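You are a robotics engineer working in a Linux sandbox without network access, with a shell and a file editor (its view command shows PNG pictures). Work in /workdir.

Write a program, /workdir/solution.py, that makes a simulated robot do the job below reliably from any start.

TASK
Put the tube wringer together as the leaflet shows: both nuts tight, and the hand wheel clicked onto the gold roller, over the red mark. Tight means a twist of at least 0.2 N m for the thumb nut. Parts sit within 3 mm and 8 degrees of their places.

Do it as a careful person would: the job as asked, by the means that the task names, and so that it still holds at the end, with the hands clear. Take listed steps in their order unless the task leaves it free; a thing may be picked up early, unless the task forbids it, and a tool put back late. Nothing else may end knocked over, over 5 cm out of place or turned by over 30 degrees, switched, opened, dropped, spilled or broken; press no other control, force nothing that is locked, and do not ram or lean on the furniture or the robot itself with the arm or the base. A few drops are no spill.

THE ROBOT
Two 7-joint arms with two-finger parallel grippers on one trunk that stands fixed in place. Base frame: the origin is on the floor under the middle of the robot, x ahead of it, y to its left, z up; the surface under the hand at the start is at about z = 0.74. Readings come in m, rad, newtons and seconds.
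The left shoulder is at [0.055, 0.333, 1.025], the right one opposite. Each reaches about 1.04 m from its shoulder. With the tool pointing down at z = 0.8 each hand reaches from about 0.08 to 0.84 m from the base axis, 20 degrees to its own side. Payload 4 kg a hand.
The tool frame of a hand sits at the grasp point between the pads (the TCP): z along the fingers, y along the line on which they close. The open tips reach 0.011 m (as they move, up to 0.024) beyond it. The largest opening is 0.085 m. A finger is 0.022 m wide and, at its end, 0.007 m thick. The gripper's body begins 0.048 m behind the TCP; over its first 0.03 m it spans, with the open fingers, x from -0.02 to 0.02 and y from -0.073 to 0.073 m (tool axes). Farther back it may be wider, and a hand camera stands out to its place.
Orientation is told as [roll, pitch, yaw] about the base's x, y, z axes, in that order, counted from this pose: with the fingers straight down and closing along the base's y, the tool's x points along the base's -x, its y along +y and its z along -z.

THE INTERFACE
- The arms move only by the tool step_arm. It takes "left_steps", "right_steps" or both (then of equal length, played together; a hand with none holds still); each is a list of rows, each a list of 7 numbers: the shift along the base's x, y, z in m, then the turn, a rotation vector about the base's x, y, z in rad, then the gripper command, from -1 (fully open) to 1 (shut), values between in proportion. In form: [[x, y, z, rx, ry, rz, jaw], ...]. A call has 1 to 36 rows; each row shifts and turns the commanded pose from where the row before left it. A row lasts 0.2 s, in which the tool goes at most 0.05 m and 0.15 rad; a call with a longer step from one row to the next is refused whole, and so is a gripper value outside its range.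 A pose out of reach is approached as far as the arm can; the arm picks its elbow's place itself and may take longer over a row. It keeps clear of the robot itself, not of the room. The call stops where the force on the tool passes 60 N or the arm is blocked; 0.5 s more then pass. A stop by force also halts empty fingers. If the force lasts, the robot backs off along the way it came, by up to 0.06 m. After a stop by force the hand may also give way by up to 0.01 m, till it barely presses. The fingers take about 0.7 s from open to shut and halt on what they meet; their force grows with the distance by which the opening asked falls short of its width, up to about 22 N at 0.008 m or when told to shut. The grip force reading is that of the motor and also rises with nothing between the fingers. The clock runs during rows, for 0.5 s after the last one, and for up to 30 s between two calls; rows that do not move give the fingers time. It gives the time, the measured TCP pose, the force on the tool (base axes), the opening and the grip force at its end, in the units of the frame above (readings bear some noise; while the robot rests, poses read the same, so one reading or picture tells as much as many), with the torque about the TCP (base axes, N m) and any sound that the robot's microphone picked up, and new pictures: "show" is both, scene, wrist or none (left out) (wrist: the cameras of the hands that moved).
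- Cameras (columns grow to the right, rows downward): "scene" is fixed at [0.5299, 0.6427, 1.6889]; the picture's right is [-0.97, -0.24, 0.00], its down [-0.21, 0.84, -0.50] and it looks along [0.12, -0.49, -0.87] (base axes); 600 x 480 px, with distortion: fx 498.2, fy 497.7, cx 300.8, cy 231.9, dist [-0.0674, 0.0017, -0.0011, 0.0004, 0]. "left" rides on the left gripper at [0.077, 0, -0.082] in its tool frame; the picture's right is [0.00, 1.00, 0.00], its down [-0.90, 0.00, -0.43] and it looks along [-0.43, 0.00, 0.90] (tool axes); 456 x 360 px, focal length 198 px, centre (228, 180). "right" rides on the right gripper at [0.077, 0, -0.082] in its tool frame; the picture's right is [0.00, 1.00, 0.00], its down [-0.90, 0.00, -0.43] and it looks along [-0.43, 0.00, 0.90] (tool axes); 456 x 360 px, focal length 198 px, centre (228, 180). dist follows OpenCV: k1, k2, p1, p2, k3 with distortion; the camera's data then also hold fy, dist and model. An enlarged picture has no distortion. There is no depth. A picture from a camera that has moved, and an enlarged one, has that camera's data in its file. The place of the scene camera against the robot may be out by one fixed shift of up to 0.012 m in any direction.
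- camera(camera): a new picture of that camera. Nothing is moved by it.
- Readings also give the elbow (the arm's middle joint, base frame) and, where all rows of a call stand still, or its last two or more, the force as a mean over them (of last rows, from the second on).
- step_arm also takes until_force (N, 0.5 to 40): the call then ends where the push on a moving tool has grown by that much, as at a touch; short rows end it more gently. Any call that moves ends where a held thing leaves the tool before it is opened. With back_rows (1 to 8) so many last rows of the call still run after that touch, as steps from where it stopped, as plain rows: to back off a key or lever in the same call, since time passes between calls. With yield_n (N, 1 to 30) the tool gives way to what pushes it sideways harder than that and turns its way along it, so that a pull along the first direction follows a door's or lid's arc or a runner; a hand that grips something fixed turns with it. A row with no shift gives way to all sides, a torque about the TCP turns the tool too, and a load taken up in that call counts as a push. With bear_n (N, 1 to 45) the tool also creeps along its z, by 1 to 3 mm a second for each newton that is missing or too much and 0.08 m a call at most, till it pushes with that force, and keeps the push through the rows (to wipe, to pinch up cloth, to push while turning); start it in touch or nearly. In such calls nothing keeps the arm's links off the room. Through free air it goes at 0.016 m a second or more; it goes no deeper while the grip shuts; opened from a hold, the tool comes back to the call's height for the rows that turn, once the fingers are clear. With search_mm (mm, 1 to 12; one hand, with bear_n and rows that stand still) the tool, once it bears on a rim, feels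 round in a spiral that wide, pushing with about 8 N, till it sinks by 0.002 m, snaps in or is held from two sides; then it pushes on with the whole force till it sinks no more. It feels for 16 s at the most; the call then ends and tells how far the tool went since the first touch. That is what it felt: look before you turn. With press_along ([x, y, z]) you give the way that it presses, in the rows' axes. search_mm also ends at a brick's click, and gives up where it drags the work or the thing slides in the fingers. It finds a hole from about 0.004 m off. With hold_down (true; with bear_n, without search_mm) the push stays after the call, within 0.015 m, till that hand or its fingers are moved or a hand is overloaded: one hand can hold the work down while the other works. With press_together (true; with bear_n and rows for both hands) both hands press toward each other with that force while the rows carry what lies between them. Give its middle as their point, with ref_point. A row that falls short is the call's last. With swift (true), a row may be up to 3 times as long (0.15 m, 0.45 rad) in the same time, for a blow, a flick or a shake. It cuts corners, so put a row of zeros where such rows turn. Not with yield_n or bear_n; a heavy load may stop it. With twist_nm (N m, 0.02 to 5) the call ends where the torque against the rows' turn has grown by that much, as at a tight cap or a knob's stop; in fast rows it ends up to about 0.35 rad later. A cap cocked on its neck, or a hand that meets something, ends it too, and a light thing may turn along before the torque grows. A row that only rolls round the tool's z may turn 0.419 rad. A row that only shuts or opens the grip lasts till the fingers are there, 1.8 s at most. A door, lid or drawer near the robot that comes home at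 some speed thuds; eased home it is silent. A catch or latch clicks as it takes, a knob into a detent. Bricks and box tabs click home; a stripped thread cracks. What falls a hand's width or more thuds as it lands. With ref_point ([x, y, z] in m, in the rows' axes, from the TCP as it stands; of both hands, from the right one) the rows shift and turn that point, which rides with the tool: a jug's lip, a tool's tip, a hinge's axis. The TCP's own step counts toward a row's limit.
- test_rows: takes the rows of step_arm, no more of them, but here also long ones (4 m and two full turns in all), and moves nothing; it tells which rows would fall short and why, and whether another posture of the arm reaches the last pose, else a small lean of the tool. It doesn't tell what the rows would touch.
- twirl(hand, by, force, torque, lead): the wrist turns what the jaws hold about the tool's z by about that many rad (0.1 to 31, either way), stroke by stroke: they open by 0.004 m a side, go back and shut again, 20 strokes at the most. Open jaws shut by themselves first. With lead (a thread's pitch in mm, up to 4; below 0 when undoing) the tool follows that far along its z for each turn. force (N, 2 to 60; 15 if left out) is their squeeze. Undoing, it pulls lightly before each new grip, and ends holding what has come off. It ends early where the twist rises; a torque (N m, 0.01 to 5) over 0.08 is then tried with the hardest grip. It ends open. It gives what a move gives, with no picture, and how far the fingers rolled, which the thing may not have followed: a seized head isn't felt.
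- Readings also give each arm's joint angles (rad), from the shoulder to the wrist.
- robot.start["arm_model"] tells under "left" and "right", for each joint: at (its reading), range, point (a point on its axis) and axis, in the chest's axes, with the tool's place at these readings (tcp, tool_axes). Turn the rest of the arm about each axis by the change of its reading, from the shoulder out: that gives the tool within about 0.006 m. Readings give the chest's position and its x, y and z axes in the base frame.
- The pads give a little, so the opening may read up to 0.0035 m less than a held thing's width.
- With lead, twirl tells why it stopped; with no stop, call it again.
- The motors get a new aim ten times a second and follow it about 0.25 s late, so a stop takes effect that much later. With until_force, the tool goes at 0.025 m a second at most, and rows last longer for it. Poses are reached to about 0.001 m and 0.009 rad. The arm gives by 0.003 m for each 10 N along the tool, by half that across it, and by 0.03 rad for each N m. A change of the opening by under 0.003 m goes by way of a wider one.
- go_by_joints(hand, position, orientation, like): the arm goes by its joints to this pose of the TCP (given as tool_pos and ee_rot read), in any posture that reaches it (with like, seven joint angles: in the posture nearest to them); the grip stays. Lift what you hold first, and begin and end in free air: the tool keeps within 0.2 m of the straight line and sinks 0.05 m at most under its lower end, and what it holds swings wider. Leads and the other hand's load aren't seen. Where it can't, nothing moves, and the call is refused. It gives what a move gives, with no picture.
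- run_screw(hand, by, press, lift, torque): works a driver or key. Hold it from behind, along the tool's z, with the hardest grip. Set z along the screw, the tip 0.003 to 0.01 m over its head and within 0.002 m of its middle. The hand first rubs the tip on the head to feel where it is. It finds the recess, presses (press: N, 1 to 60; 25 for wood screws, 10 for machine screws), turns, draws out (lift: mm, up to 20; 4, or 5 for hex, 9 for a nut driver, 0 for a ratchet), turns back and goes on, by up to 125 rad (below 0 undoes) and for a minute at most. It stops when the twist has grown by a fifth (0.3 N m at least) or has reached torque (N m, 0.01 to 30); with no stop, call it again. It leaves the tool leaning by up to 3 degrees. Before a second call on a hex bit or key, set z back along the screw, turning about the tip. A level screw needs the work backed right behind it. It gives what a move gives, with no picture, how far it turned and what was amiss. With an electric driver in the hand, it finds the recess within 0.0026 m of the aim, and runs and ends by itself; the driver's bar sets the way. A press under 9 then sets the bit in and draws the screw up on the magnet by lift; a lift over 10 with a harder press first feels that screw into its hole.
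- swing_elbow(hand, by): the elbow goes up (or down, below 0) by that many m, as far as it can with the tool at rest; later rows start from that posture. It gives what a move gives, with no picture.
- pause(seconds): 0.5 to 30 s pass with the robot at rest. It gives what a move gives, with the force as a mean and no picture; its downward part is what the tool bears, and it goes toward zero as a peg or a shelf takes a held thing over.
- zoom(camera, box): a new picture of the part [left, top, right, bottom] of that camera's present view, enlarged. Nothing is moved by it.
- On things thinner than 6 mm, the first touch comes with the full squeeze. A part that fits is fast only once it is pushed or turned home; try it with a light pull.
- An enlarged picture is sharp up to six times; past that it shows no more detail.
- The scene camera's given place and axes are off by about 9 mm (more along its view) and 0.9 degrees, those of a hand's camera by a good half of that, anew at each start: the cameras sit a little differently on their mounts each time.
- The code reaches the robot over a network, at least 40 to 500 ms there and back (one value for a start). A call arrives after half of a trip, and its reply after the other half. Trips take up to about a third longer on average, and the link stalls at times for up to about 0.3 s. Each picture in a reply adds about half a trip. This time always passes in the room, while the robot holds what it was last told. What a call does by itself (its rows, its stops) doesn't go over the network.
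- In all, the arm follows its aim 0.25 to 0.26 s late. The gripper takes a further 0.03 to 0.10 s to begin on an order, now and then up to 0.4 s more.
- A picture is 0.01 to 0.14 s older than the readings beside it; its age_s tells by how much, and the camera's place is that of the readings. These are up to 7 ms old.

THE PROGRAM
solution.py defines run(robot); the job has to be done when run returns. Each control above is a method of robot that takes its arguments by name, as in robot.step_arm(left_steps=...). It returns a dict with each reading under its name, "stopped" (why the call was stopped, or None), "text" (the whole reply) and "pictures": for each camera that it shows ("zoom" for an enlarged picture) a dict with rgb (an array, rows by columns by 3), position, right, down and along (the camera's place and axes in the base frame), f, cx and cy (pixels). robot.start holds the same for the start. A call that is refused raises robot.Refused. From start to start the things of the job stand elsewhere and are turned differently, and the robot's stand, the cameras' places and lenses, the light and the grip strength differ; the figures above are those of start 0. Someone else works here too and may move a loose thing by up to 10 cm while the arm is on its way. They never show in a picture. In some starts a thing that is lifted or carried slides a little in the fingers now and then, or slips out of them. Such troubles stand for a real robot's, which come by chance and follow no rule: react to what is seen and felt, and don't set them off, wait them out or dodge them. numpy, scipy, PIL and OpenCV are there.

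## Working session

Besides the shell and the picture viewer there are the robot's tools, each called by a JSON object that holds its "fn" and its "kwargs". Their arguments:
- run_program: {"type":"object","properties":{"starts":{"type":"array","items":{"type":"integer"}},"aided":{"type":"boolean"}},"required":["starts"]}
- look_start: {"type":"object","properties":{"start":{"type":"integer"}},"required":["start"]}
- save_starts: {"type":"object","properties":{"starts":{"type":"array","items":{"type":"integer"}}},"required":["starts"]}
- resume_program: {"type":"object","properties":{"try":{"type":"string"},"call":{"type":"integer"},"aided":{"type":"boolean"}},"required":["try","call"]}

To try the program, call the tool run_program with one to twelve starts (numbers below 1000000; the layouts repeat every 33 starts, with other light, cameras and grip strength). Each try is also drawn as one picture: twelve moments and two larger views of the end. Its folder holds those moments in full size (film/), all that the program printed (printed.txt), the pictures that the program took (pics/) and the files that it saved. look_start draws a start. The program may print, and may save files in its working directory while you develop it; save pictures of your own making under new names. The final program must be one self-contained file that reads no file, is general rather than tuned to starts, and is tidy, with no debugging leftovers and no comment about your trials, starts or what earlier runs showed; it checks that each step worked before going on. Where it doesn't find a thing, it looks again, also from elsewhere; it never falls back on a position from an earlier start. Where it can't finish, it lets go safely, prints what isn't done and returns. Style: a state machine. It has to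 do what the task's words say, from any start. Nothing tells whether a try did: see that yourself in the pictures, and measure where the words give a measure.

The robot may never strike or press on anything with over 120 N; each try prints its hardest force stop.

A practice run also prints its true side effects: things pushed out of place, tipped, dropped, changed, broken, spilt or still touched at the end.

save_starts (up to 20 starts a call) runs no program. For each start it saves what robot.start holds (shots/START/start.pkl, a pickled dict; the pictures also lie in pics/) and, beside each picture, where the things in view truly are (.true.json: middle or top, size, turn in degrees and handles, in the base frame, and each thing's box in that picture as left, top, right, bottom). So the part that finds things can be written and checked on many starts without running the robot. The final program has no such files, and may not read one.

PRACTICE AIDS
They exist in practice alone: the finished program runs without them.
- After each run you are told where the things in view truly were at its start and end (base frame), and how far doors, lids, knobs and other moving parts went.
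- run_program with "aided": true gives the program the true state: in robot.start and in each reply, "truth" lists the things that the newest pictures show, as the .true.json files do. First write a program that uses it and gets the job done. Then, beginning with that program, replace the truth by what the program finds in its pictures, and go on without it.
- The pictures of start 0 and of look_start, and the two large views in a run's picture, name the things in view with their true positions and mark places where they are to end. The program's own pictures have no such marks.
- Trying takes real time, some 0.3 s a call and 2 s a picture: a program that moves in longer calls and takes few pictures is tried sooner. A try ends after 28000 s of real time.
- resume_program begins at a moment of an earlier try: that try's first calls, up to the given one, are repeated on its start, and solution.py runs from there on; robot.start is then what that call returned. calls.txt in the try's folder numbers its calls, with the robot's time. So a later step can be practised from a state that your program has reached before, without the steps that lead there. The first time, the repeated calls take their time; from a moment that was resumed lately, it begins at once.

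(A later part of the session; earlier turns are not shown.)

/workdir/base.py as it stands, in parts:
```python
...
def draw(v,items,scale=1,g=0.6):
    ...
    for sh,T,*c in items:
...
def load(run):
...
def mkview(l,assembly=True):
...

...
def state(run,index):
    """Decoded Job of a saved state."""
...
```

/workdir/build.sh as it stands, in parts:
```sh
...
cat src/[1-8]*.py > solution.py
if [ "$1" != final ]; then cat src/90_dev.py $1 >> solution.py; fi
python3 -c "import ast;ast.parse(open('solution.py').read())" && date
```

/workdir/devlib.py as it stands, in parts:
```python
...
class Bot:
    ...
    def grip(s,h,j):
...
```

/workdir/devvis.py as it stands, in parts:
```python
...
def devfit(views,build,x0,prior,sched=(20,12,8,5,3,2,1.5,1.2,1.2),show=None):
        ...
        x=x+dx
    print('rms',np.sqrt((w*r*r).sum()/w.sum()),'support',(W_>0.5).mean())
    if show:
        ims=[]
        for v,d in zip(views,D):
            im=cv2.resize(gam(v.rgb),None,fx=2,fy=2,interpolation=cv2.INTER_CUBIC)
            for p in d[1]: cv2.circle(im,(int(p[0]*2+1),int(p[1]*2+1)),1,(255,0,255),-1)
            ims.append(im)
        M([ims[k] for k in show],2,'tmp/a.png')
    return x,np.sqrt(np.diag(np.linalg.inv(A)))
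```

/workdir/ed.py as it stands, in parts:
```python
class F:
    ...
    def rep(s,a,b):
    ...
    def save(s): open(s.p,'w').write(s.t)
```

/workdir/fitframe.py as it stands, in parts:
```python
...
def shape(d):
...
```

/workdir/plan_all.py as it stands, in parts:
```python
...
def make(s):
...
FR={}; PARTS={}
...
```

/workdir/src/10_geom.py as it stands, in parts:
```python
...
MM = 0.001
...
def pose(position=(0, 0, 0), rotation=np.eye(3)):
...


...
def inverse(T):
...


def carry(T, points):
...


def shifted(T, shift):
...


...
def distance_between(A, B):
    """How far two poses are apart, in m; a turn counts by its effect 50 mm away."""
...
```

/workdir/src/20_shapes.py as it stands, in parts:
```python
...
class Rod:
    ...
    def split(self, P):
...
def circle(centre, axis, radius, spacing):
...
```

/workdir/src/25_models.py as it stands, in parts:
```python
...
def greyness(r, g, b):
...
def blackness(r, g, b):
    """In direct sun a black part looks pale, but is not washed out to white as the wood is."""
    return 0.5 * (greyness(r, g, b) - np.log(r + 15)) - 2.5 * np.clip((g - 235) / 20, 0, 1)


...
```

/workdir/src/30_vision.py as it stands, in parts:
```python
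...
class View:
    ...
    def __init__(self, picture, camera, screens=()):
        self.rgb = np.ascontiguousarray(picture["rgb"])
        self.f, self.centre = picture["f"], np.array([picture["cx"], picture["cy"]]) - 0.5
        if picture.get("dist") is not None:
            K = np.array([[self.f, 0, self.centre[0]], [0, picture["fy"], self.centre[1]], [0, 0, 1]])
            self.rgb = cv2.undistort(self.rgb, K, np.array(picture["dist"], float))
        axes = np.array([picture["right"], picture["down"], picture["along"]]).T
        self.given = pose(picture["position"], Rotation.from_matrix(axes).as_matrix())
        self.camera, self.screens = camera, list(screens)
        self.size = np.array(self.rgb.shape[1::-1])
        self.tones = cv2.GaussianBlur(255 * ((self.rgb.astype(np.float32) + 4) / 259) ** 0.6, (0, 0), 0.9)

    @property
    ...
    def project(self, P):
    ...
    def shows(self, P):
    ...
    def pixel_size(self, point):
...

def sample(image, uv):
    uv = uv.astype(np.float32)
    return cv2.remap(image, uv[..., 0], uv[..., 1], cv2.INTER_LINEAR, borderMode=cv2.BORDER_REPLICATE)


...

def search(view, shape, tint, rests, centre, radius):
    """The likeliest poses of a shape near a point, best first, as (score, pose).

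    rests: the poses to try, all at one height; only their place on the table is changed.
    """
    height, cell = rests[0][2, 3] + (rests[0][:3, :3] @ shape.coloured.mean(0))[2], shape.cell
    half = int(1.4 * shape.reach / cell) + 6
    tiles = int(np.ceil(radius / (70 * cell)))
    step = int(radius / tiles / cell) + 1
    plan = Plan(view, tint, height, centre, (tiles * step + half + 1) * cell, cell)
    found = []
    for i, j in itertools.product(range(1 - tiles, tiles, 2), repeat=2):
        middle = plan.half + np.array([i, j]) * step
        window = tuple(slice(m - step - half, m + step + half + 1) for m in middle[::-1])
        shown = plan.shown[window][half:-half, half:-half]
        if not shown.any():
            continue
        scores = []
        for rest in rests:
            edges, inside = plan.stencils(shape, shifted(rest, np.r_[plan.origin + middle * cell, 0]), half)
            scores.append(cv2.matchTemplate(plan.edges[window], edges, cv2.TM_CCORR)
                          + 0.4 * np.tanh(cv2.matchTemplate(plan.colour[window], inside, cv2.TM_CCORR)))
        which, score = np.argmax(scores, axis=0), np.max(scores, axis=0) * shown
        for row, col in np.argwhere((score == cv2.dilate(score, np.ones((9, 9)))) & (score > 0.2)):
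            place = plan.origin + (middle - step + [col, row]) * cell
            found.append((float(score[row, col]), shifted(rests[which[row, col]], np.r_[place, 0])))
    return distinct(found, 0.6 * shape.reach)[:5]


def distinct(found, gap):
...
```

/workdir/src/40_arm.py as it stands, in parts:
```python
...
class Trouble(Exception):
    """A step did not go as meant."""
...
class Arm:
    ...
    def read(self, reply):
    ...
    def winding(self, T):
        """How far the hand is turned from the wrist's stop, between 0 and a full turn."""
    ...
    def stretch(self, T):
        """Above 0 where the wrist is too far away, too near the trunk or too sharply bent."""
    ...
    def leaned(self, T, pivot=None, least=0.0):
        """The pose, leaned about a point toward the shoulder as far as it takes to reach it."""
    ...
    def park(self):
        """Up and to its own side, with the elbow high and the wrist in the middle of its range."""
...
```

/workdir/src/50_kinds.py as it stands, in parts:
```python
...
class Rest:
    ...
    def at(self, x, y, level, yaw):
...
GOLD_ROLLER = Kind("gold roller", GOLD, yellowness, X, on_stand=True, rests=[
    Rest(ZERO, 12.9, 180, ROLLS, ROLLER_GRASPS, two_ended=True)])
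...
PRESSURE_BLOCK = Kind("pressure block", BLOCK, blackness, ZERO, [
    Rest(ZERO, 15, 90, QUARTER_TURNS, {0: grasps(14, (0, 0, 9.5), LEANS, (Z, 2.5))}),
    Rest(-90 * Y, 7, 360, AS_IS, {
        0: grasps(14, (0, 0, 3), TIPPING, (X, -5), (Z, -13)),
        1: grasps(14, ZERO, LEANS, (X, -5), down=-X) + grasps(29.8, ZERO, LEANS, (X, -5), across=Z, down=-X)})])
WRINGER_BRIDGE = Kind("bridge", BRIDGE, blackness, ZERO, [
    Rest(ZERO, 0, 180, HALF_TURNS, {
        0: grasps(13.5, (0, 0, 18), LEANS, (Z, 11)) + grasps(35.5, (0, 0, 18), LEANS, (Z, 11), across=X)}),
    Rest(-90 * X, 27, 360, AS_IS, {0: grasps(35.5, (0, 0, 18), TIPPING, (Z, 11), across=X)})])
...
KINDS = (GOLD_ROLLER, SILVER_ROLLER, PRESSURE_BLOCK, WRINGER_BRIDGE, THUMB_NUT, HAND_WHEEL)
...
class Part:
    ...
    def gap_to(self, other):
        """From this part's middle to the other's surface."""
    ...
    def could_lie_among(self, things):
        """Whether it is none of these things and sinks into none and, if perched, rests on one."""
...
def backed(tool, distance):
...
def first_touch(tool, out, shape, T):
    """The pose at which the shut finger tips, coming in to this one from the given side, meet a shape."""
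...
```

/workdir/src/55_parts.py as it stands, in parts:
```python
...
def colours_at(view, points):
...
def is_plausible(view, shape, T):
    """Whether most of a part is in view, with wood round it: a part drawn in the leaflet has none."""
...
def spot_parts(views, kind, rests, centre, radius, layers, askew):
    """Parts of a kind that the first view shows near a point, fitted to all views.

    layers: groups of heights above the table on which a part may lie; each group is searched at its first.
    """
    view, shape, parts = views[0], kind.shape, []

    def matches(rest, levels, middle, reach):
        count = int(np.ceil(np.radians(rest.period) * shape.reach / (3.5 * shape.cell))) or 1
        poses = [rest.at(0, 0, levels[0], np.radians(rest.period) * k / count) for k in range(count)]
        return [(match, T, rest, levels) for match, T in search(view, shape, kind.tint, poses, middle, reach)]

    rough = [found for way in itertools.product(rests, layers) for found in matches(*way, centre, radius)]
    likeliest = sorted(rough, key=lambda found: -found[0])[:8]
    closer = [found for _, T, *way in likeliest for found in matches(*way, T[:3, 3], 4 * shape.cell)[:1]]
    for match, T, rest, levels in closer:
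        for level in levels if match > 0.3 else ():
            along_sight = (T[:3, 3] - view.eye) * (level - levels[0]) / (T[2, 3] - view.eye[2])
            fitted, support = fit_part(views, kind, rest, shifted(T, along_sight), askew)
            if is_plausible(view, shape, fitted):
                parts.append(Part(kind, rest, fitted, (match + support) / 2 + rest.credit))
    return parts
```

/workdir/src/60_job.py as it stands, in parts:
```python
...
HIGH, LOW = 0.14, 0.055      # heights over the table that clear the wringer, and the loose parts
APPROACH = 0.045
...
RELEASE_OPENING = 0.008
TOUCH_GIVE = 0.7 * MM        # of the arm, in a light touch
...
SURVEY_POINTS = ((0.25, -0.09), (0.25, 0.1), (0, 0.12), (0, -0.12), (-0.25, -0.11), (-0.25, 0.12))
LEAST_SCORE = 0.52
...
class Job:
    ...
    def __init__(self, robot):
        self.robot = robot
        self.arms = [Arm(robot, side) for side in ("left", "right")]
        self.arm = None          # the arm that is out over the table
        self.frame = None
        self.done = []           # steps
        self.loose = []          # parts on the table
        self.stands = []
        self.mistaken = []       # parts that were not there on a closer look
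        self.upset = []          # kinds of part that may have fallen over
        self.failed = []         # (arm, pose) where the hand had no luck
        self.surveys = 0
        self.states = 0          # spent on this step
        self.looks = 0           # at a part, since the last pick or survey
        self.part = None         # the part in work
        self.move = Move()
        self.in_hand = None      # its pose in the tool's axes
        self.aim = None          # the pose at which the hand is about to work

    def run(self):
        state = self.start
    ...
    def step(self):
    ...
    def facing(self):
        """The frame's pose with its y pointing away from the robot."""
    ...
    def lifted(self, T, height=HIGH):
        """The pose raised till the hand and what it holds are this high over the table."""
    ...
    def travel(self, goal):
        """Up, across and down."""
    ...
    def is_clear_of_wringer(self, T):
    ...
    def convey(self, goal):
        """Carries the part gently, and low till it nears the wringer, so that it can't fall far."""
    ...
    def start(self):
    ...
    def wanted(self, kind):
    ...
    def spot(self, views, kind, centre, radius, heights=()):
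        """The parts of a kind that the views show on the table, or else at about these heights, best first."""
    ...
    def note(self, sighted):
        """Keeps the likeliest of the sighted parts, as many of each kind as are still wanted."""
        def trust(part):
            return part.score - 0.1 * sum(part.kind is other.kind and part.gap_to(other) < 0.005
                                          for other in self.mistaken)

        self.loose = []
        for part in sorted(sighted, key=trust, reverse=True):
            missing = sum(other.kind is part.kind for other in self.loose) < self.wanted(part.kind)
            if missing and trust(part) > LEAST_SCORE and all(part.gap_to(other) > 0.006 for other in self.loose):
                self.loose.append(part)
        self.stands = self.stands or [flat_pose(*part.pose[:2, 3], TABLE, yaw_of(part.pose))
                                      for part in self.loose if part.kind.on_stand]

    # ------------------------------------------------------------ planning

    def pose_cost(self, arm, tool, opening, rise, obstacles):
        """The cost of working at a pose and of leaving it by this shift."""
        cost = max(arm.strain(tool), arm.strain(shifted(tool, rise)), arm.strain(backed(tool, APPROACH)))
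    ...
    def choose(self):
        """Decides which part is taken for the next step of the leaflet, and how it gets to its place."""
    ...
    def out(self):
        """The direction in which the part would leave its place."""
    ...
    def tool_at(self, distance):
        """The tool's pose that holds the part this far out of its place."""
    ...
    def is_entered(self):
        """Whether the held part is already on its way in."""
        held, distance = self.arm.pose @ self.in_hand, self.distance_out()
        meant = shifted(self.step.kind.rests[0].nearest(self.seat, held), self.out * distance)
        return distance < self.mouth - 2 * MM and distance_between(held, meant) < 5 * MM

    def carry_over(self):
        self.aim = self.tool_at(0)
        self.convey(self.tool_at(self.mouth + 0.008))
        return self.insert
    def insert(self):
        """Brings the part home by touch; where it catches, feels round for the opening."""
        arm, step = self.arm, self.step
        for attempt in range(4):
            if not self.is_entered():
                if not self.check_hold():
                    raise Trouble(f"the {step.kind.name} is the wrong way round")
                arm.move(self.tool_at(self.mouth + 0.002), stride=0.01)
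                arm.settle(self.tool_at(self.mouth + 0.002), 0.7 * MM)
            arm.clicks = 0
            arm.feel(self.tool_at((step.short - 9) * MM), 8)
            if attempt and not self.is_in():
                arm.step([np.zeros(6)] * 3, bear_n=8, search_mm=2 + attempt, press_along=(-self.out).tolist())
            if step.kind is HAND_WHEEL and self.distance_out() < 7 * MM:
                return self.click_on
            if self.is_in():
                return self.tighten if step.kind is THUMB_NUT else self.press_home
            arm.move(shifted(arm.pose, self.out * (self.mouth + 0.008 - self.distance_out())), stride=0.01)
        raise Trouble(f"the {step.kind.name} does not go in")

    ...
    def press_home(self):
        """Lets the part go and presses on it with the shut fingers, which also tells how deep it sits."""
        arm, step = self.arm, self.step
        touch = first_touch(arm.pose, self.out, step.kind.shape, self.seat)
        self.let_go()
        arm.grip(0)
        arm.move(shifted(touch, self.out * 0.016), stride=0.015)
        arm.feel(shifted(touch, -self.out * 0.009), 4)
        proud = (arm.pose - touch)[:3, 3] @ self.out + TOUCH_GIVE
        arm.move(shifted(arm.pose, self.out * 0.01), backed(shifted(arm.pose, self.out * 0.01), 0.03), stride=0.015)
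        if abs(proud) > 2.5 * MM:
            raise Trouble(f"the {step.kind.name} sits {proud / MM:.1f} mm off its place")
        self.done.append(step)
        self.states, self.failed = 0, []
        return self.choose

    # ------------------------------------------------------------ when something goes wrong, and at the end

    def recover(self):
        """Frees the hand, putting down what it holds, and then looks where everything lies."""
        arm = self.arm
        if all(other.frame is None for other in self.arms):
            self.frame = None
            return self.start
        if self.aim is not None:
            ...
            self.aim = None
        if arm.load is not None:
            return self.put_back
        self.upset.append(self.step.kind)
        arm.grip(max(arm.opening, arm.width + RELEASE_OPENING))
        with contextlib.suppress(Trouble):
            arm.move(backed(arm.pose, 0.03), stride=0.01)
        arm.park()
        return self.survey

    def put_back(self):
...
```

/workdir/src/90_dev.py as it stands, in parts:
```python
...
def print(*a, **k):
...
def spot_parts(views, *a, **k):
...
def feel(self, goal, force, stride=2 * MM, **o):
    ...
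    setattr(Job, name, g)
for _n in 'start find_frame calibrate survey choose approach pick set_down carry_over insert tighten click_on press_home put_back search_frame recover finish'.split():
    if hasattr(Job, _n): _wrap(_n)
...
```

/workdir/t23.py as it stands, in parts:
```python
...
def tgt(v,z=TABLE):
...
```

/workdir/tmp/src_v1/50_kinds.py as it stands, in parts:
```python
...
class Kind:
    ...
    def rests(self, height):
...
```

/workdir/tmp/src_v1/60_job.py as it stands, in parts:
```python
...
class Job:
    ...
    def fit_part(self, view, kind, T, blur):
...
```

{"fn": "run_program", "kwargs": {"starts": [172], "aided": true}}

```text
start 172: the program ran to its end; ended at 93 s after 50 calls; force stops 0; side effects: none; picture: runs/025_start172/film.png
truly, at the start (base frame, m): gold roller middle [0.629, -0.214, 0.761], turned 35.0 degrees; silver roller middle [0.695, -0.206, 0.761], turned 6.0 degrees; pressure block middle [0.412, -0.044, 0.755], turned 132.0 degrees; pressure block middle [0.529, -0.079, 0.755], turned -33.0 degrees; wringer bridge middle [0.624, 0.214, 0.752], turned -7.0 degrees; hand wheel middle [0.768, -0.208, 0.769], turned 178.0 degrees; thumb nut middle [0.753, 0.1, 0.747], turned 101.0 degrees; thumb nut middle [0.776, 0.163, 0.747], turned -7.0 degrees; roller rest middle [0.7, -0.206, 0.746], turned -92.0 degrees
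truly, at the end (base frame, m): gold roller middle [0.629, -0.214, 0.761], turned 35.0 degrees; silver roller middle [0.695, -0.206, 0.761], turned 6.0 degrees; pressure block middle [0.412, -0.044, 0.755], turned 132.0 degrees; pressure block middle [0.529, -0.079, 0.755], turned -33.0 degrees; wringer bridge middle [0.624, 0.214, 0.752], turned -7.0 degrees; hand wheel middle [0.768, -0.208, 0.769], turned 178.0 degrees; thumb nut middle [0.753, 0.1, 0.747], turned 101.0 degrees; thumb nut middle [0.776, 0.163, 0.747], turned -7.0 degrees; blue painting middle [0.526, -0.6, 0.748], turned -86.0 degrees; crimson swatch middle [0.604, 0.627, 0.75], turned -96.0 degrees
[3] Not fitted: gold roller, silver roller, pressure block, pressure block, bridge, thumb nut, thumb nut, hand wheel.
```

```bash
cd /workdir && export OMP_NUM_THREADS=1 && cat > t27.py <<'E'
from t23 import *
L=load('25:172'); print([(i,l['state']) for i,l in enumerate(L)][:8],len(L))
ims=[]
for i,l in enumerate(L):
    if l['state']!='survey': continue
    v=mkview(l); im=v.rgb.copy()
    for c in (0.412,-0.044,0.755),(0.529,-0.079,0.755):
        u=v.project(np.array([c]))[0]; cv2.circle(im,(int(u[0]),int(u[1])),int(0.03/v.pixel_size(np.array(c))),(255,0,0),1)
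    cv2.putText(im,str(i),(5,22),0,0.8,(255,0,255),2); ims.append(im)
sel=[0,1,3,4,6,7,8,9,10,11,12,14]
ims=[ims[i] for i in sel]
im=np.vstack([np.hstack(ims[k:k+4]) for k in range(0,12,4)])
cv2.imwrite('tmp/a.png',im[...,::-1]); print(im.shape)
E
python3 t27.py
```

```text
[(0, 'find_frame'), (1, 'calibrate'), (2, 'calibrate'), (3, 'calibrate'), (4, 'calibrate'), (5, 'survey'), (6, 'survey'), (7, 'survey')] 23
(1080, 1824, 3)
```

View /workdir/tmp/a.png

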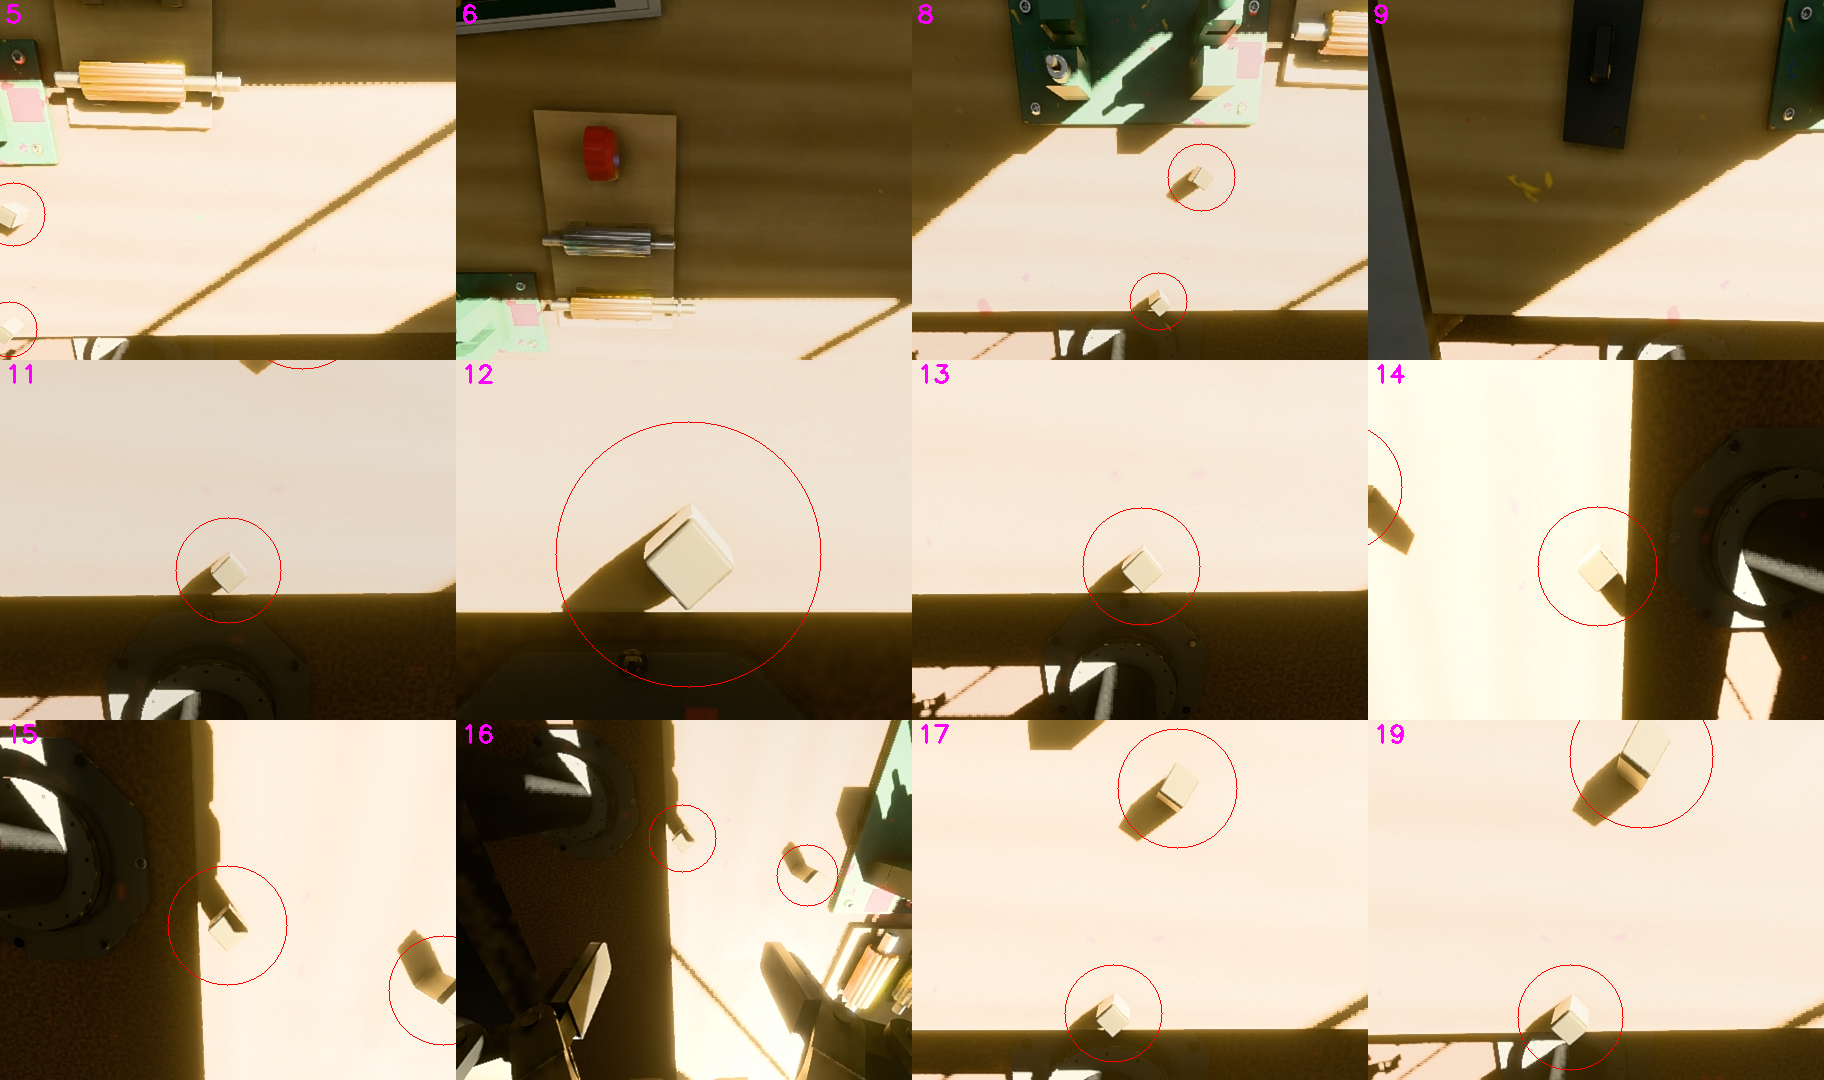

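```bash
cd /workdir && cat bench2.py; export OMP_NUM_THREADS=1 OPENBLAS_NUM_THREADS=1 && cat > t28.py <<'E'
from t23 import *
L=load('25:172'); K=PRESSURE_BLOCK; rest=K.rests[0]
def retone(v,k):
    x=v.rgb.astype(np.float32); v.tones=cv2.GaussianBlur(255*((x+4)/259)**0.6+k*np.maximum(x-200,0),(0,0),0.9)
for i in 8,11,12,14,17:
  for k in 0,1.5,3:
    v=mkview(L[i]); retone(v,k); out=[]
    for c,yaw in ((0.412,-0.044),132),((0.529,-0.079),-33):
        T0=rest.at(*c,0,np.radians(yaw))
        if not v.shows(T0[:3,3][None])[0]: continue
        S=search(v,K.shape,K.tint,[rest.at(0,0,0,np.pi/2*q/9) for q in range(9)],T0[:3,3],0.004)
        T,s=fit_part([v],K,rest,T0,False)
        top=colours_at(v,np.array([T0[:3,3]+Z*0.0148,T0[:3,3]+[0,-0.03,-0.015]])).T
        out.append(f"m {S[0][0] if S else 0:.2f} s {s:.2f} pl {is_plausible(v,K.shape,T)} {top.astype(int).tolist() if k==0 else ''}")
    print(i,k,' | '.join(out))
E
python3 t28.py
```

```text
from t23 import *
import multiprocessing as mp
cv2.setNumThreads(1)
new=spot_parts; s=open('tmp/55_old.py').read(); exec(s[s.index('def spot_parts'):]); old=spot_parts
def one(run):
    L=load(run); S=[l for l in L if l['state']=='survey'][:6]; out=[]; tot=np.zeros((2,3))
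    j=state(run,2); facing=j.facing()
    things=list({(t['name'],tuple(t['centre'])):t for l in S for t in l['truth'] if any(k.name in t['name'] for k in KINDS)}.values())
    for K in KINDS:
        true=[t for t in things if K.name in t['name']]
        for n,f in enumerate((old,new)):
            sc=np.zeros(len(true)); gh=0
            for l in S:
                v=mkview(l); target=min((carry(facing,(x,y,0)) for x,y in SURVEY_POINTS),key=lambda t:np.linalg.norm(t-tgt(v))); here=np.zeros(len(true))
                for p in f([v],K,K.rests[:1],target,0.2,[(8*MM*K.on_stand,)],False):
                    mid=carry(p.pose,(0.011*(K is GOLD_ROLLER),0,0))
                    d=np.array([np.linalg.norm(t['centre'][:2]-mid[:2]) for t in true])
                    if d.min()<0.006: here[d.argmin()]=max(here[d.argmin()],p.score)
                    elif p.could_lie_among(v.screens[1:]) and all(np.linalg.norm(t['centre'][:2]-p.pose[:2,3])>max(t['size'])/2 for t in things): gh=max(gh,p.score)
                sc=np.maximum(sc,here); tot[n,0]+=(here>0.65).sum()
            tot[n,1]+=sc.min()-gh; tot[n,2]+=sc.min()<gh+0.03
            out.append('%02.0f(%02.0f)'%(100*sc.min(),100*gh))
        out.append('|')
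    return run+' '+' '.join(out),tot
T=0
with mp.Pool(2) as P:
    for r,t in P.imap(one,sys.argv[1:]): print(r,flush=True); T=T+t
print(T)
8 0 m 0.41 s 0.70 pl True [[227, 211, 177], [240, 225, 206]] | m 0.35 s 0.63 pl True [[234, 218, 185], [240, 228, 211]]
8 1.5 m 0.54 s 0.81 pl True  | m 0.47 s 0.77 pl True 
8 3 m 0.58 s 0.84 pl True  | m 0.52 s 0.80 pl True 
11 0 m 0.31 s 0.58 pl True [[219, 206, 173], [229, 216, 198]]
11 1.5 m 0.43 s 0.75 pl True 
11 3 m 0.49 s 0.81 pl True 
12 0 m 0.38 s 0.66 pl True [[227, 215, 182], [239, 225, 207]]
12 1.5 m 0.50 s 0.75 pl True 
12 3 m 0.54 s 0.75 pl True 
14 0 m 0.67 s 0.56 pl True [[254, 237, 199], [255, 251, 230]]
14 1.5 m 0.89 s 0.76 pl True 
14 3 m 0.93 s 0.78 pl True 
17 0 m 0.47 s 0.66 pl True [[238, 222, 186], [253, 237, 217]] | m 0.50 s 0.70 pl True [[248, 233, 200], [254, 241, 224]]
17 1.5 m 0.60 s 0.79 pl True  | m 0.60 s 0.81 pl True 
17 3 m 0.63 s 0.82 pl True  | m 0.64 s 0.83 pl True 
```

```bash
cd /workdir && export OMP_NUM_THREADS=1 OPENBLAS_NUM_THREADS=1 && cat > bench3.py <<'E'
from t23 import *
import multiprocessing as mp
cv2.setNumThreads(1)
def retone(v,k):
    x=v.rgb.astype(np.float32); v.tones=cv2.GaussianBlur(255*((x+4)/259)**0.6+k*np.maximum(x-200,0),(0,0),0.9)
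def b0(r,g,b): return 0.5*(greyness(r,g,b)-np.log(r+15))-2.5*np.clip((g-235)/20,0,1)
def b1(r,g,b): return 0.5*(greyness(r,g,b)-np.log(r+15))-np.maximum(b-170,0)/20
def one(a):
    run,k,tint,kinds=a
    L=load(run); S=[l for l in L if l['state']=='survey'][:6]; out=[]
    j=state(run,2); facing=j.facing(); PRESSURE_BLOCK.tint=WRINGER_BRIDGE.tint=globals()[tint]
    things=list({(t['name'],tuple(t['centre'])):t for l in S for t in l['truth'] if any(k.name in t['name'] for k in KINDS)}.values())
    for K in [KINDS[int(c)] for c in kinds]:
        true=[t for t in things if K.name in t['name']]
        sc=np.zeros(len(true)); gh=0
        for l in S:
            v=mkview(l); retone(v,k); target=min((carry(facing,(x,y,0)) for x,y in SURVEY_POINTS),key=lambda t:np.linalg.norm(t-tgt(v)))
            for p in spot_parts([v],K,K.rests[:1],target,0.2,[(8*MM*K.on_stand,)],False):
                mid=carry(p.pose,(0.011*(K is GOLD_ROLLER),0,0))
                d=np.array([np.linalg.norm(t['centre'][:2]-mid[:2]) for t in true])
                if d.min()<0.008: sc[d.argmin()]=max(sc[d.argmin()],p.score)
                elif p.could_lie_among(v.screens[1:]) and all(np.linalg.norm(t['centre'][:2]-p.pose[:2,3])>max(t['size'])/2 for t in things): gh=max(gh,p.score)
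        out.append('%02.0f(%02.0f)'%(100*sc.min(),100*gh))
    return f'{run} k={k} {tint} {kinds}: '+' | '.join(out)
if __name__=='__main__':
    jobs=[('25:172',0,'b0','012345')]+[(r,2,'b1','012345') for r in '25:172 23:109 23:138 23:145 23:75 23:113'.split()]
    with mp.Pool(2) as P:
        for r in P.imap(one,jobs): print(r,flush=True)
E
time python3 bench3.py
```

```text
25:172 k=0 b0 012345: 58(48) | 68(47) | 00(60) | 82(45) | 100(52) | 80(50)
25:172 k=2 b1 012345: 64(49) | 68(47) | 00(73) | 82(53) | 100(53) | 80(50)
23:109 k=2 b1 012345: 69(46) | 82(51) | 74(61) | 82(63) | 98(68) | 69(53)
23:138 k=2 b1 012345: 73(43) | 83(51) | 77(54) | 78(61) | 98(60) | 63(55)
23:145 k=2 b1 012345: 72(49) | 93(50) | 92(55) | 88(53) | 105(58) | 69(68)
23:75 k=2 b1 012345: 80(41) | 82(52) | 81(72) | 88(57) | 105(52) | 88(54)
23:113 k=2 b1 012345: 78(45) | 79(53) | 78(64) | 86(64) | 99(54) | 81(66)
real	2m0.598s
user	3m29.687s
sys	0m1.276s
```

```bash
cd /workdir && export OMP_NUM_THREADS=1 OPENBLAS_NUM_THREADS=1 && cat > t29.py <<'E'
from bench3 import *
L=load('25:172'); K=PRESSURE_BLOCK; rest=K.rests[0]; K.tint=b1
import inspect
_d=distinct
ims=[]
for i in 5,8,9:
    v=mkview(L[i]); retone(v,2)
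    j=state('25:172',2); target=min((carry(j.facing(),(x,y,0)) for x,y in SURVEY_POINTS),key=lambda t:np.linalg.norm(t-tgt(v)))
    S=search(v,K.shape,K.tint,[rest.at(0,0,0,np.pi/2*q/9) for q in range(9)],target,0.2)
    print(i,target,[(round(m,2),np.round(T[:2,3],3).tolist()) for m,T in S])
    P=spot_parts([v],K,K.rests[:1],target,0.2,[(0,)],False); print(sh(P,5))
    for c in (0.412,-0.044),(0.529,-0.079):
        S=search(v,K.shape,K.tint,[rest.at(0,0,0,np.pi/2*q/9) for q in range(9)],np.r_[c,0],0.004); print('  ',[round(m,2) for m,T in S])
    ims.append(draw(v,[(K.shape,p.pose) for p in P],1,1))
cv2.imwrite('tmp/a.png',np.hstack(ims)[...,::-1])
E
python3 t29.py
```

```text
5 [ 0.5256 -0.2749  0.74  ] [(0.7, [0.529, -0.079]), (0.62, [0.593, -0.454]), (0.62, [0.616, -0.265]), (0.6, [0.639, -0.257]), (0.59, [0.638, -0.279])]
r0 0.78 [ 0.529 -0.078  0.755] 53; r0 0.61 [ 0.638 -0.257  0.755] -0; r0 0.57 [ 0.615 -0.264  0.755] 43; r0 0.51 [ 0.637 -0.279  0.755] 1; r0 0.39 [ 0.587 -0.451  0.755] 34
   [0.77]
   [0.77]
8 [ 0.4958 -0.0249  0.74  ] [(0.71, [0.37, 0.042]), (0.69, [0.523, -0.064]), (0.65, [0.637, -0.108]), (0.64, [0.555, -0.013]), (0.62, [0.608, 0.006])]
r0 0.73 [0.365 0.043 0.755] 75; r0 0.61 [ 0.517 -0.056  0.755] 54; r0 0.50 [ 0.637 -0.111  0.755] -18; r0 0.45 [ 0.555 -0.013  0.755] 1
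   [0.61]
   [0.67]
9 [0.506  0.2251 0.74  ] [(0.51, [0.565, 0.202]), (0.45, [0.612, 0.197]), (0.45, [0.384, 0.362]), (0.44, [0.58, 0.201]), (0.44, [0.37, 0.215])]
r0 0.65 [0.564 0.202 0.755] 82; r0 0.51 [0.368 0.215 0.755] -1; r0 0.49 [0.384 0.363 0.755] 41; r0 0.47 [0.58  0.2   0.755] 82; r0 0.47 [0.608 0.197 0.755] 83
   []
   []
```

View /workdir/tmp/a.png

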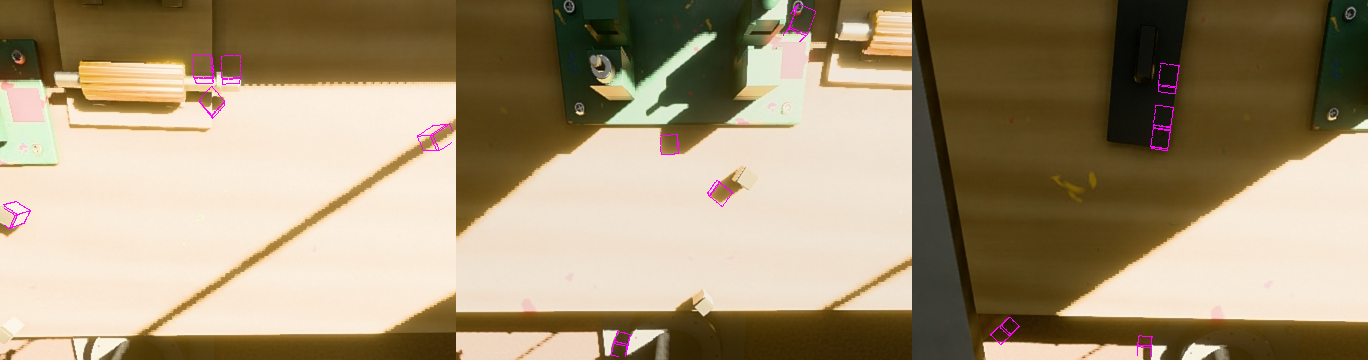

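```bash
cd /workdir && export OMP_NUM_THREADS=1 OPENBLAS_NUM_THREADS=1 && python3 - <<'E'
from ed import F
F('30_vision.py').rep('return distinct(found, 0.6 * shape.reach)[:5]','return distinct(found, 0.6 * shape.reach)[:most]').rep('def search(view, shape, tint, rests, centre, radius):','def search(view, shape, tint, rests, centre, radius, most=5):').save()
F('55_parts.py').rep('''        return [(match, T, rest, levels) for match, T in search(view, shape, kind.tint, poses, middle, reach)]
''','''        return [(match, T, rest, levels) for match, T in search(view, shape, kind.tint, poses, middle, reach, most)]
''').rep('''    view, shape, parts = views[0], kind.shape, []
''','''    view, shape, parts = views[0], kind.shape, []
    most = 12 if shape.reach < 0.02 else 6
''').rep('''key=lambda found: -found[0])[:8]''','''key=lambda found: -found[0])[:most + 2]''').save()
E
cat > t30.py <<'E'
from bench3 import *
jobs=[(r,k,'b1' if k else 'b0','012345') for r in '25:172 23:109 23:138 23:75 23:135 23:117 23:106 18:73 18:84'.split() for k in (0,1.5)]
with mp.Pool(2) as P:
    for r in P.imap(one,jobs): print(r,flush=True)
E
time python3 t30.py
```

```text
25:172 k=0 b0 012345: 58(48) | 68(47) | 00(60) | 82(45) | 100(52) | 80(50)
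25:172 k=1.5 b1 012345: 63(48) | 68(47) | 70(73) | 82(53) | 100(53) | 80(51)
23:109 k=0 b0 012345: 82(40) | 83(51) | 74(64) | 80(63) | 96(65) | 69(53)
23:109 k=1.5 b1 012345: 82(45) | 82(51) | 74(61) | 82(63) | 98(68) | 69(53)
23:138 k=0 b0 012345: 71(44) | 73(52) | 77(54) | 72(61) | 93(48) | 62(56)
23:138 k=1.5 b1 012345: 73(44) | 82(51) | 77(55) | 78(61) | 97(48) | 63(55)
23:75 k=0 b0 012345: 80(41) | 82(55) | 65(67) | 86(57) | 105(49) | 88(54)
23:75 k=1.5 b1 012345: 80(41) | 82(55) | 80(71) | 88(57) | 105(51) | 88(54)
23:135 k=0 b0 012345: 76(45) | 79(61) | 83(62) | 90(71) | 108(55) | 84(60)
23:135 k=1.5 b1 012345: 76(45) | 78(61) | 83(63) | 90(71) | 108(55) | 84(60)
23:117 k=0 b0 012345: 69(49) | 79(50) | 93(66) | 90(57) | 109(57) | 82(61)
23:117 k=1.5 b1 012345: 69(48) | 79(50) | 93(65) | 90(57) | 109(57) | 82(61)
23:106 k=0 b0 012345: 81(41) | 80(50) | 71(66) | 85(57) | 105(54) | 79(60)
23:106 k=1.5 b1 012345: 81(41) | 80(50) | 83(66) | 85(57) | 105(54) | 79(60)
18:73 k=0 b0 012345: 83(44) | 85(56) | 70(65) | 78(52) | 106(49) | 86(53)
18:73 k=1.5 b1 012345: 76(44) | 82(56) | 70(61) | 78(52) | 106(51) | 86(54)
18:84 k=0 b0 012345: 71(46) | 79(56) | 92(72) | 87(61) | 107(57) | 75(65)
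18:84 k=1.5 b1 012345: 71(46) | 78(56) | 92(72) | 87(61) | 107(57) | 75(65)
real	5m30.052s
user	10m43.697s
sys	0m2.761s
```

```bash
cd /workdir && python3 - <<'E'
import glob,re
for d in sorted(glob.glob('runs/01[0-58]_*')+glob.glob('runs/02[034]_*')):
    try: t=open(d+'/dev.txt').read().split('\n')
    except OSError: continue
    kind=''
    for i,l in enumerate(t):
        m=re.match(r'\[\d+\] choose t=\d+ cpu=\S+ ([a-z ]+)/',l)
        if m: kind=m.group(1)
        if 'held thing left' in l:
            st=next((re.match(r'\[\d+\] (\w+)',x).group(1) for x in t[i:] if re.match(r'\[\d+\] \w+',x)),'')
            print(d[5:],kind,st,re.search(r'\(0\.\d+,-?\d\.\d+,(\d\.\d+)',l).group(1),re.search(r'row \d+',l).group(0),end=' | ')
E
```

```text
010_start4  carry_over 0.9027 row 17 | 010_start4  set_down 0.8915 row 8 | 010_start7  carry_over 0.8998 row 8 | 010_start7  set_down 0.9058 row 7 | 010_start7  carry_over 0.8912 row 9 | 013_start0 pressure block carry_over 0.9181 row 15 | 013_start3 thumb nut carry_over 0.8995 row 8 | 015_start34 pressure block carry_over 0.8598 row 10 | 015_start40 pressure block carry_over 0.8620 row 9 | 015_start40 thumb nut carry_over 0.9049 row 12 | 015_start40 thumb nut set_down 0.8972 row 8 | 015_start40 thumb nut set_down 0.8226 row 17 | 015_start45 pressure block carry_over 0.9229 row 14 | 018_start73 thumb nut carry_over 0.8360 row 7 | 018_start81 bridge carry_over 0.9195 row 12 | 018_start84 pressure block carry_over 0.9185 row 21 | 018_start84 thumb nut carry_over 0.9061 row 16 | 018_start84 thumb nut carry_over 0.9075 row 16 | 023_start111 hand wheel press_home 0.8272 row 3 | 023_start111 hand wheel press_home 0.8343 row 3 | Traceback (most recent call last):
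  File "<stdin>", line 11, in <module>
AttributeError: 'NoneType' object has no attribute 'group'
```

```bash
cd /workdir && python3 - <<'E'
from ed import F
F('30_vision.py').rep('''        self.tones = cv2.GaussianBlur(255 * ((self.rgb.astype(np.float32) + 4) / 259) ** 0.6, (0, 0), 0.9)
''','''        self.tones = cv2.GaussianBlur(spread_tones(self.rgb.astype(np.float32)), (0, 0), 0.9)
''').rep('''def sample(image, uv):''','''def spread_tones(rgb):
    """Stretches the darkest and the palest tones, so that edges show in deep shade and in sun."""
    return 255 * ((rgb + 4) / 259) ** 0.6 + 1.5 * np.maximum(rgb - 200, 0)


def sample(image, uv):''').save()
F('25_models.py').rep("- 2.5 * np.clip((g - 235) / 20, 0, 1)","- np.maximum(b - 170, 0) / 20").save()
F('55_parts.py').rep('''    most = 12 if shape.reach < 0.02 else 6
''','''    most = 12 if shape.reach < 0.02 else 6       # shadows and stains pass for small parts more often
''').save()
f=F('60_job.py')
f.rep('''        """Keeps the likeliest of the sighted parts, as many of each kind as are still wanted."""
        def trust(part):
            return part.score - 0.1 * sum(part.kind is other.kind and part.gap_to(other) < 0.005
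                                          for other in self.mistaken)

        self.loose = []
        for part in sorted(sighted, key=trust, reverse=True):
            missing = sum(other.kind is part.kind for other in self.loose) < self.wanted(part.kind)
            if missing and trust(part) > LEAST_SCORE and all(part.gap_to(other) > 0.006 for other in self.loose):
                self.loose.append(part)
''','''        """Keeps the likeliest of the sighted parts, as many of each kind as are still wanted."""
        def trust(part):
            mistakes = sum(part.kind is other.kind and part.gap_to(other) < 0.005 for other in self.mistaken)
            return part.score - 0.1 * mistakes - LEAST_SCORE

        def keep(parts):
            kept = []
            for part in parts:
                missing = sum(other.kind is part.kind for other in kept) < self.wanted(part.kind)
                if missing and all(part.gap_to(other) > 0.006 for other in kept):
                    kept.append(part)
            return kept

        ranked = sorted((part for part in sighted if trust(part) > 0), key=trust, reverse=True)
        gold_first = sorted(ranked, key=lambda part: part.kind is not GOLD_ROLLER)       # in sun it looks silver
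        self.loose = max(keep(ranked), keep(gold_first), key=lambda parts: sum(map(trust, parts)))
''')
f.rep('''        self.aim = None          # the pose at which the hand is about to work
''','''        self.aim = None          # the pose at which the hand is about to work
        self.at_place = False    # whether the part in work has been brought to its place
''')
f.rep('''        return distance < self.mouth - 2 * MM and distance_between(held, meant) < 5 * MM

    def carry_over(self):
        self.aim = self.tool_at(0)
''','''        return distance < self.mouth - 2 * MM and distance_between(held, meant) < 8 * MM

    def carry_over(self):
        """Comes to the wringer from the robot's side, since what falls close behind it is hard to reach."""
        self.aim, facing = self.tool_at(0), self.facing()
        x, y, z = carry(inverse(facing), self.arm.pose[:3, 3])
        if y > 0.04:
            corner = carry(facing, (np.copysign(0.19, x), -0.06, z))
            self.convey(self.lifted(pose(corner, self.arm.pose[:3, :3]), LOW))
''')
f.rep('''        arm, step = self.arm, self.step
        for attempt in range(4):
''','''        arm, step = self.arm, self.step
        self.at_place = True
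        for attempt in range(4):
''')
f.rep('''        arm.move(shifted(touch, self.out * 0.016), stride=0.015)
        arm.feel(shifted(touch, -self.out * 0.009), 4)
        proud = (arm.pose - touch)[:3, 3] @ self.out + TOUCH_GIVE
        arm.move(shifted(arm.pose, self.out * 0.01), backed(shifted(arm.pose, self.out * 0.01), 0.03), stride=0.015)
        if abs(proud) > 2.5 * MM:
            raise Trouble(f"the {step.kind.name} sits {proud / MM:.1f} mm off its place")
        self.done.append(step)
        self.states, self.failed = 0, []
        return self.choose
''','''        arm.move(shifted(touch, self.out * 0.016), stride=0.015)
        proud = self.probe(touch)
        self.at_place = False
        if abs(proud) > 2.5 * MM:
            raise Trouble(f"the {step.kind.name} sits {proud / MM:.1f} mm off its place")
        self.done.append(step)
        self.states, self.failed = 0, []
        return self.choose

    def probe(self, touch):
        """Feels in toward the part's place and backs off; tells how far short of this pose the tips met something."""
        arm = self.arm
        arm.feel(shifted(touch, -self.out * 0.009), 4)
        proud = (arm.pose - touch)[:3, 3] @ self.out + TOUCH_GIVE
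        clear = shifted(arm.pose, self.out * 0.01)
        arm.move(clear, backed(clear, 0.03), stride=0.015)
        return proud
''')
f.rep('''        if arm.load is not None:
            return self.put_back
        self.upset.append(self.step.kind)
        arm.grip(max(arm.opening, arm.width + RELEASE_OPENING))
        with contextlib.suppress(Trouble):
            arm.move(backed(arm.pose, 0.03), stride=0.01)
        arm.park()
        return self.survey
''','''        at_place, self.at_place = self.at_place, False
        if arm.load is not None:
            return self.put_back
        self.upset.append(self.step.kind)
        arm.grip(max(arm.opening, arm.width + RELEASE_OPENING))
        with contextlib.suppress(Trouble):
            arm.move(backed(arm.pose, 0.03), stride=0.01)
        if at_place:
            return self.feel_place
        arm.park()
        return self.survey

    def feel_place(self):
        """A part that was lost at its place may still be in it; if the fingers feel it there, they grip it anew."""
        arm, part, move = self.arm, self.part, self.move
        touch = first_touch(self.tool_at(0), self.out, part.kind.shape, self.seat)
        arm.opening = 0
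        self.travel(arm.leaned(shifted(touch, self.out * (self.mouth + 0.008))))
        proud = self.probe(touch)
        if not -2.5 * MM < proud < (self.step.short + 4) * MM:
            raise Trouble(f"the {part.kind.name} is not in its place")
        part.rest, part.pose = part.kind.rests[0], shifted(self.seat, self.out * proud)
        self.loose.append(part)
        arm.opening = move.width + RELEASE_OPENING
        self.travel(backed(part.pose @ move.tool, APPROACH))
        return self.pick
''')
f.save()
F('90_dev.py').rep("search_frame recover finish'","search_frame recover feel_place finish'").save()
E
cat plan_all.py | head -50
```

```text
from base import *
import types, multiprocessing as mp, os
exec(os.environ.get('PATCH',''))
def make(s):
    st=pickle.load(open(f'shots/{s}/start.pkl','rb')); robot=types.SimpleNamespace(start=st); j=Job(robot); j.frame=FR[s]
    for a in j.arms: a.frame=j.frame
    j.arm=j.arms[1]; j.use=lambda arm: setattr(j,'arm',arm); return j
FR={}; PARTS={}
for d in sorted(glob.glob('runs/01[3-6]_start*')):
    s=int(d.split('start')[1])%33; S=pickle.load(open(d+'/states.pkl','rb')); o=next(x for x in S if x[1]=='choose')[2][3]
    FR[s]=np.array(o['frame'][1]); names=[k.name for k in KINDS]
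    PARTS[s]=[(p[3]['kind'][1],np.array(p[3]['pose'][1])) for p in o['loose']]
def one(s):
    j=make(s); j.loose=[Part(KINDS[k],KINDS[k].rests[0],T) for k,T in PARTS[s]]; j.note(list(j.loose)); out=f'{s:2d} n={len(j.loose)} '
    lean=lambda T: np.degrees(np.linalg.norm(yaw_and_lean(T@j.move.tool)[1])); t=time.time()
    while j.step:
        for k in range(5):
            try: j.choose()
            except Trouble as e: out+=' FAIL'; break
            m=j.move; out+=f" {j.step.kind.name.split()[-1][:2]}{m.arm.side[0]}{m.cost:.1f}/{lean(m.start):.0f}"+('R' if m.spot else '')+('T' if m.opening-m.width<0.01 else '')
            if not m.spot: break
            j.part.rest,j.part.pose=m.spot.rest,m.goal
        if j.part in j.loose: j.loose.remove(j.part)
        j.done.append(j.step)
    return out+' %.0fs'%(time.time()-t)
if __name__=='__main__':
    with mp.Pool(2) as P:
        for o in P.map(one,sorted(FR),1): print(o)
```

```bash
cd /workdir && export OMP_NUM_THREADS=1 OPENBLAS_NUM_THREADS=1 && cat > t31.py <<'E'
from plan_all import *
def one(s):
    j=make(s); j.loose=[Part(KINDS[k],KINDS[k].rests[0],T) for k,T in PARTS[s]]; j.note(list(j.loose)); out=f'{s:2d} n={len(j.loose)} '
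    while j.step:
        for k in range(5):
            try: j.choose()
            except Trouble as e: out+=' FAIL'; break
            m=j.move
            if not m.spot: break
            j.part.rest,j.part.pose=m.spot.rest,m.goal
        a=m.arm; a.load=m.width; j.in_hand=inverse(m.tool); T=shifted(m.start@m.tool,0.02*Z); F=j.facing()
        x,y,z=carry(inverse(F),T[:3,3])
        if y>0.04:
            V=j.lifted(pose(carry(F,(np.copysign(0.19,x),-0.06,z)),T[:3,:3]),LOW)
            sp=lambda T: np.pi-abs(a.winding(T)-np.pi)
            out+=f" {j.step.kind.name.split()[-1][:2]}{a.side[0]}({x*100:.0f},{y*100:.0f}) st{a.stretch(V)*1000:.0f} sp{sp(T):.1f}>{sp(V):.1f}{'' if j.is_clear_of_wringer(V) else ' NC'};"
        a.load=None
        if j.part in j.loose: j.loose.remove(j.part)
        j.done.append(j.step)
    return out
with mp.Pool(2) as P:
    for o in P.map(one,sorted(FR),1): print(o)
E
time python3 t31.py
```

```text
 0 n=8  bll(-19,9) st-105 sp3.1>3.1; whr(30,5) st-99 sp1.4>1.2;
 1 n=8  ror(25,6) st-127 sp2.1>2.2; blr(8,8) st-124 sp2.9>3.1; nur(4,12) st-128 sp2.7>2.9; nur(-1,7) st-79 sp2.1>1.7; whr(28,13) st-99 sp1.5>1.6;
 2 n=8  blr(0,11) st-138 sp3.0>3.0; whr(20,9) st-103 sp2.2>2.3;
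 3 n=8  nul(-3,10) st-125 sp2.6>2.7; nul(5,13) st-45 sp1.1>1.5;
 4 n=8  bll(-17,6) st-115 sp1.8>1.7; nul(-14,20) st-119 sp1.1>1.1; whr(27,7) st-139 sp1.4>1.4;
 5 n=8  bll(-12,12) st-115 sp3.1>3.0; brl(-28,19) st-141 sp2.6>2.1; whr(25,6) st-101 sp1.5>1.5;
 6 n=8  bll(-9,11) st-115 sp1.6>1.7; bll(-14,12) st-115 sp2.0>2.0; nul(2,11) st-52 sp1.4>1.7; whr(19,4) st-113 sp1.9>1.9;
 7 n=8  ror(18,8) st-109 sp1.8>1.8; nul(-12,14) st-115 sp3.1>3.1; nul(-19,16) st-114 sp2.5>2.5; whr(19,15) st-131 sp1.6>1.9;
 8 n=8  blr(6,11) st-120 sp1.1>0.9; whr(17,9) st-103 sp2.4>2.6;
 9 n=8  bll(-18,6) st-95 sp2.1>2.1; whr(19,5) st-108 sp1.5>1.5;
10 n=8  blr(-14,8) st-77 sp2.5>2.7; blr(-9,14) st-96 sp2.8>3.1; nur(-7,10) st-80 sp2.6>2.4; whr(20,10) st-100 sp2.2>2.3;
11 n=8  brl(-32,5) st-110 sp2.8>3.0; nul(-18,11) st-112 sp3.1>3.1; nul(-7,9) st-112 sp2.9>3.1; whr(27,6) st-114 sp1.6>1.5;
12 n=8  blr(-5,11) st-65 sp2.7>2.3; bll(-31,22) st-148 sp2.3>2.3; nul(-10,12) st-115 sp3.1>3.1;
13 n=8  blr(-3,16) st-52 sp3.0>2.9; brl(-21,14) st-44 sp1.1>1.0; nul(3,15) st-104 sp1.2>1.7; nul(5,8) st-104 sp1.1>1.5;
14 n=8  ror(28,4) st-95 sp1.3>1.5; bll(-21,5) st-95 sp2.3>2.2; brl(-29,12) st-115 sp3.1>2.9; whr(26,11) st-106 sp2.0>2.0;
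15 n=8  ror(25,5) st-98 sp2.3>2.5; whr(29,10) st-131 sp2.1>2.1;
16 n=8  nul(-2,9) st-116 sp3.0>2.8; whr(21,9) st-113 sp1.4>1.4;
17 n=8  ror(18,5) st-106 sp1.4>1.4; whr(15,12) st-110 sp2.0>2.2;
18 n=8  brl(-31,5) st-109 sp2.8>3.1; whr(24,8) st-109 sp2.0>2.1;
19 n=8  ror(19,7) st-98 sp1.7>1.7; brl(-27,8) st-107 sp2.2>2.3; whr(19,14) st-135 sp1.8>2.1;
real	0m36.528s
user	1m9.302s
sys	0m0.258s
```

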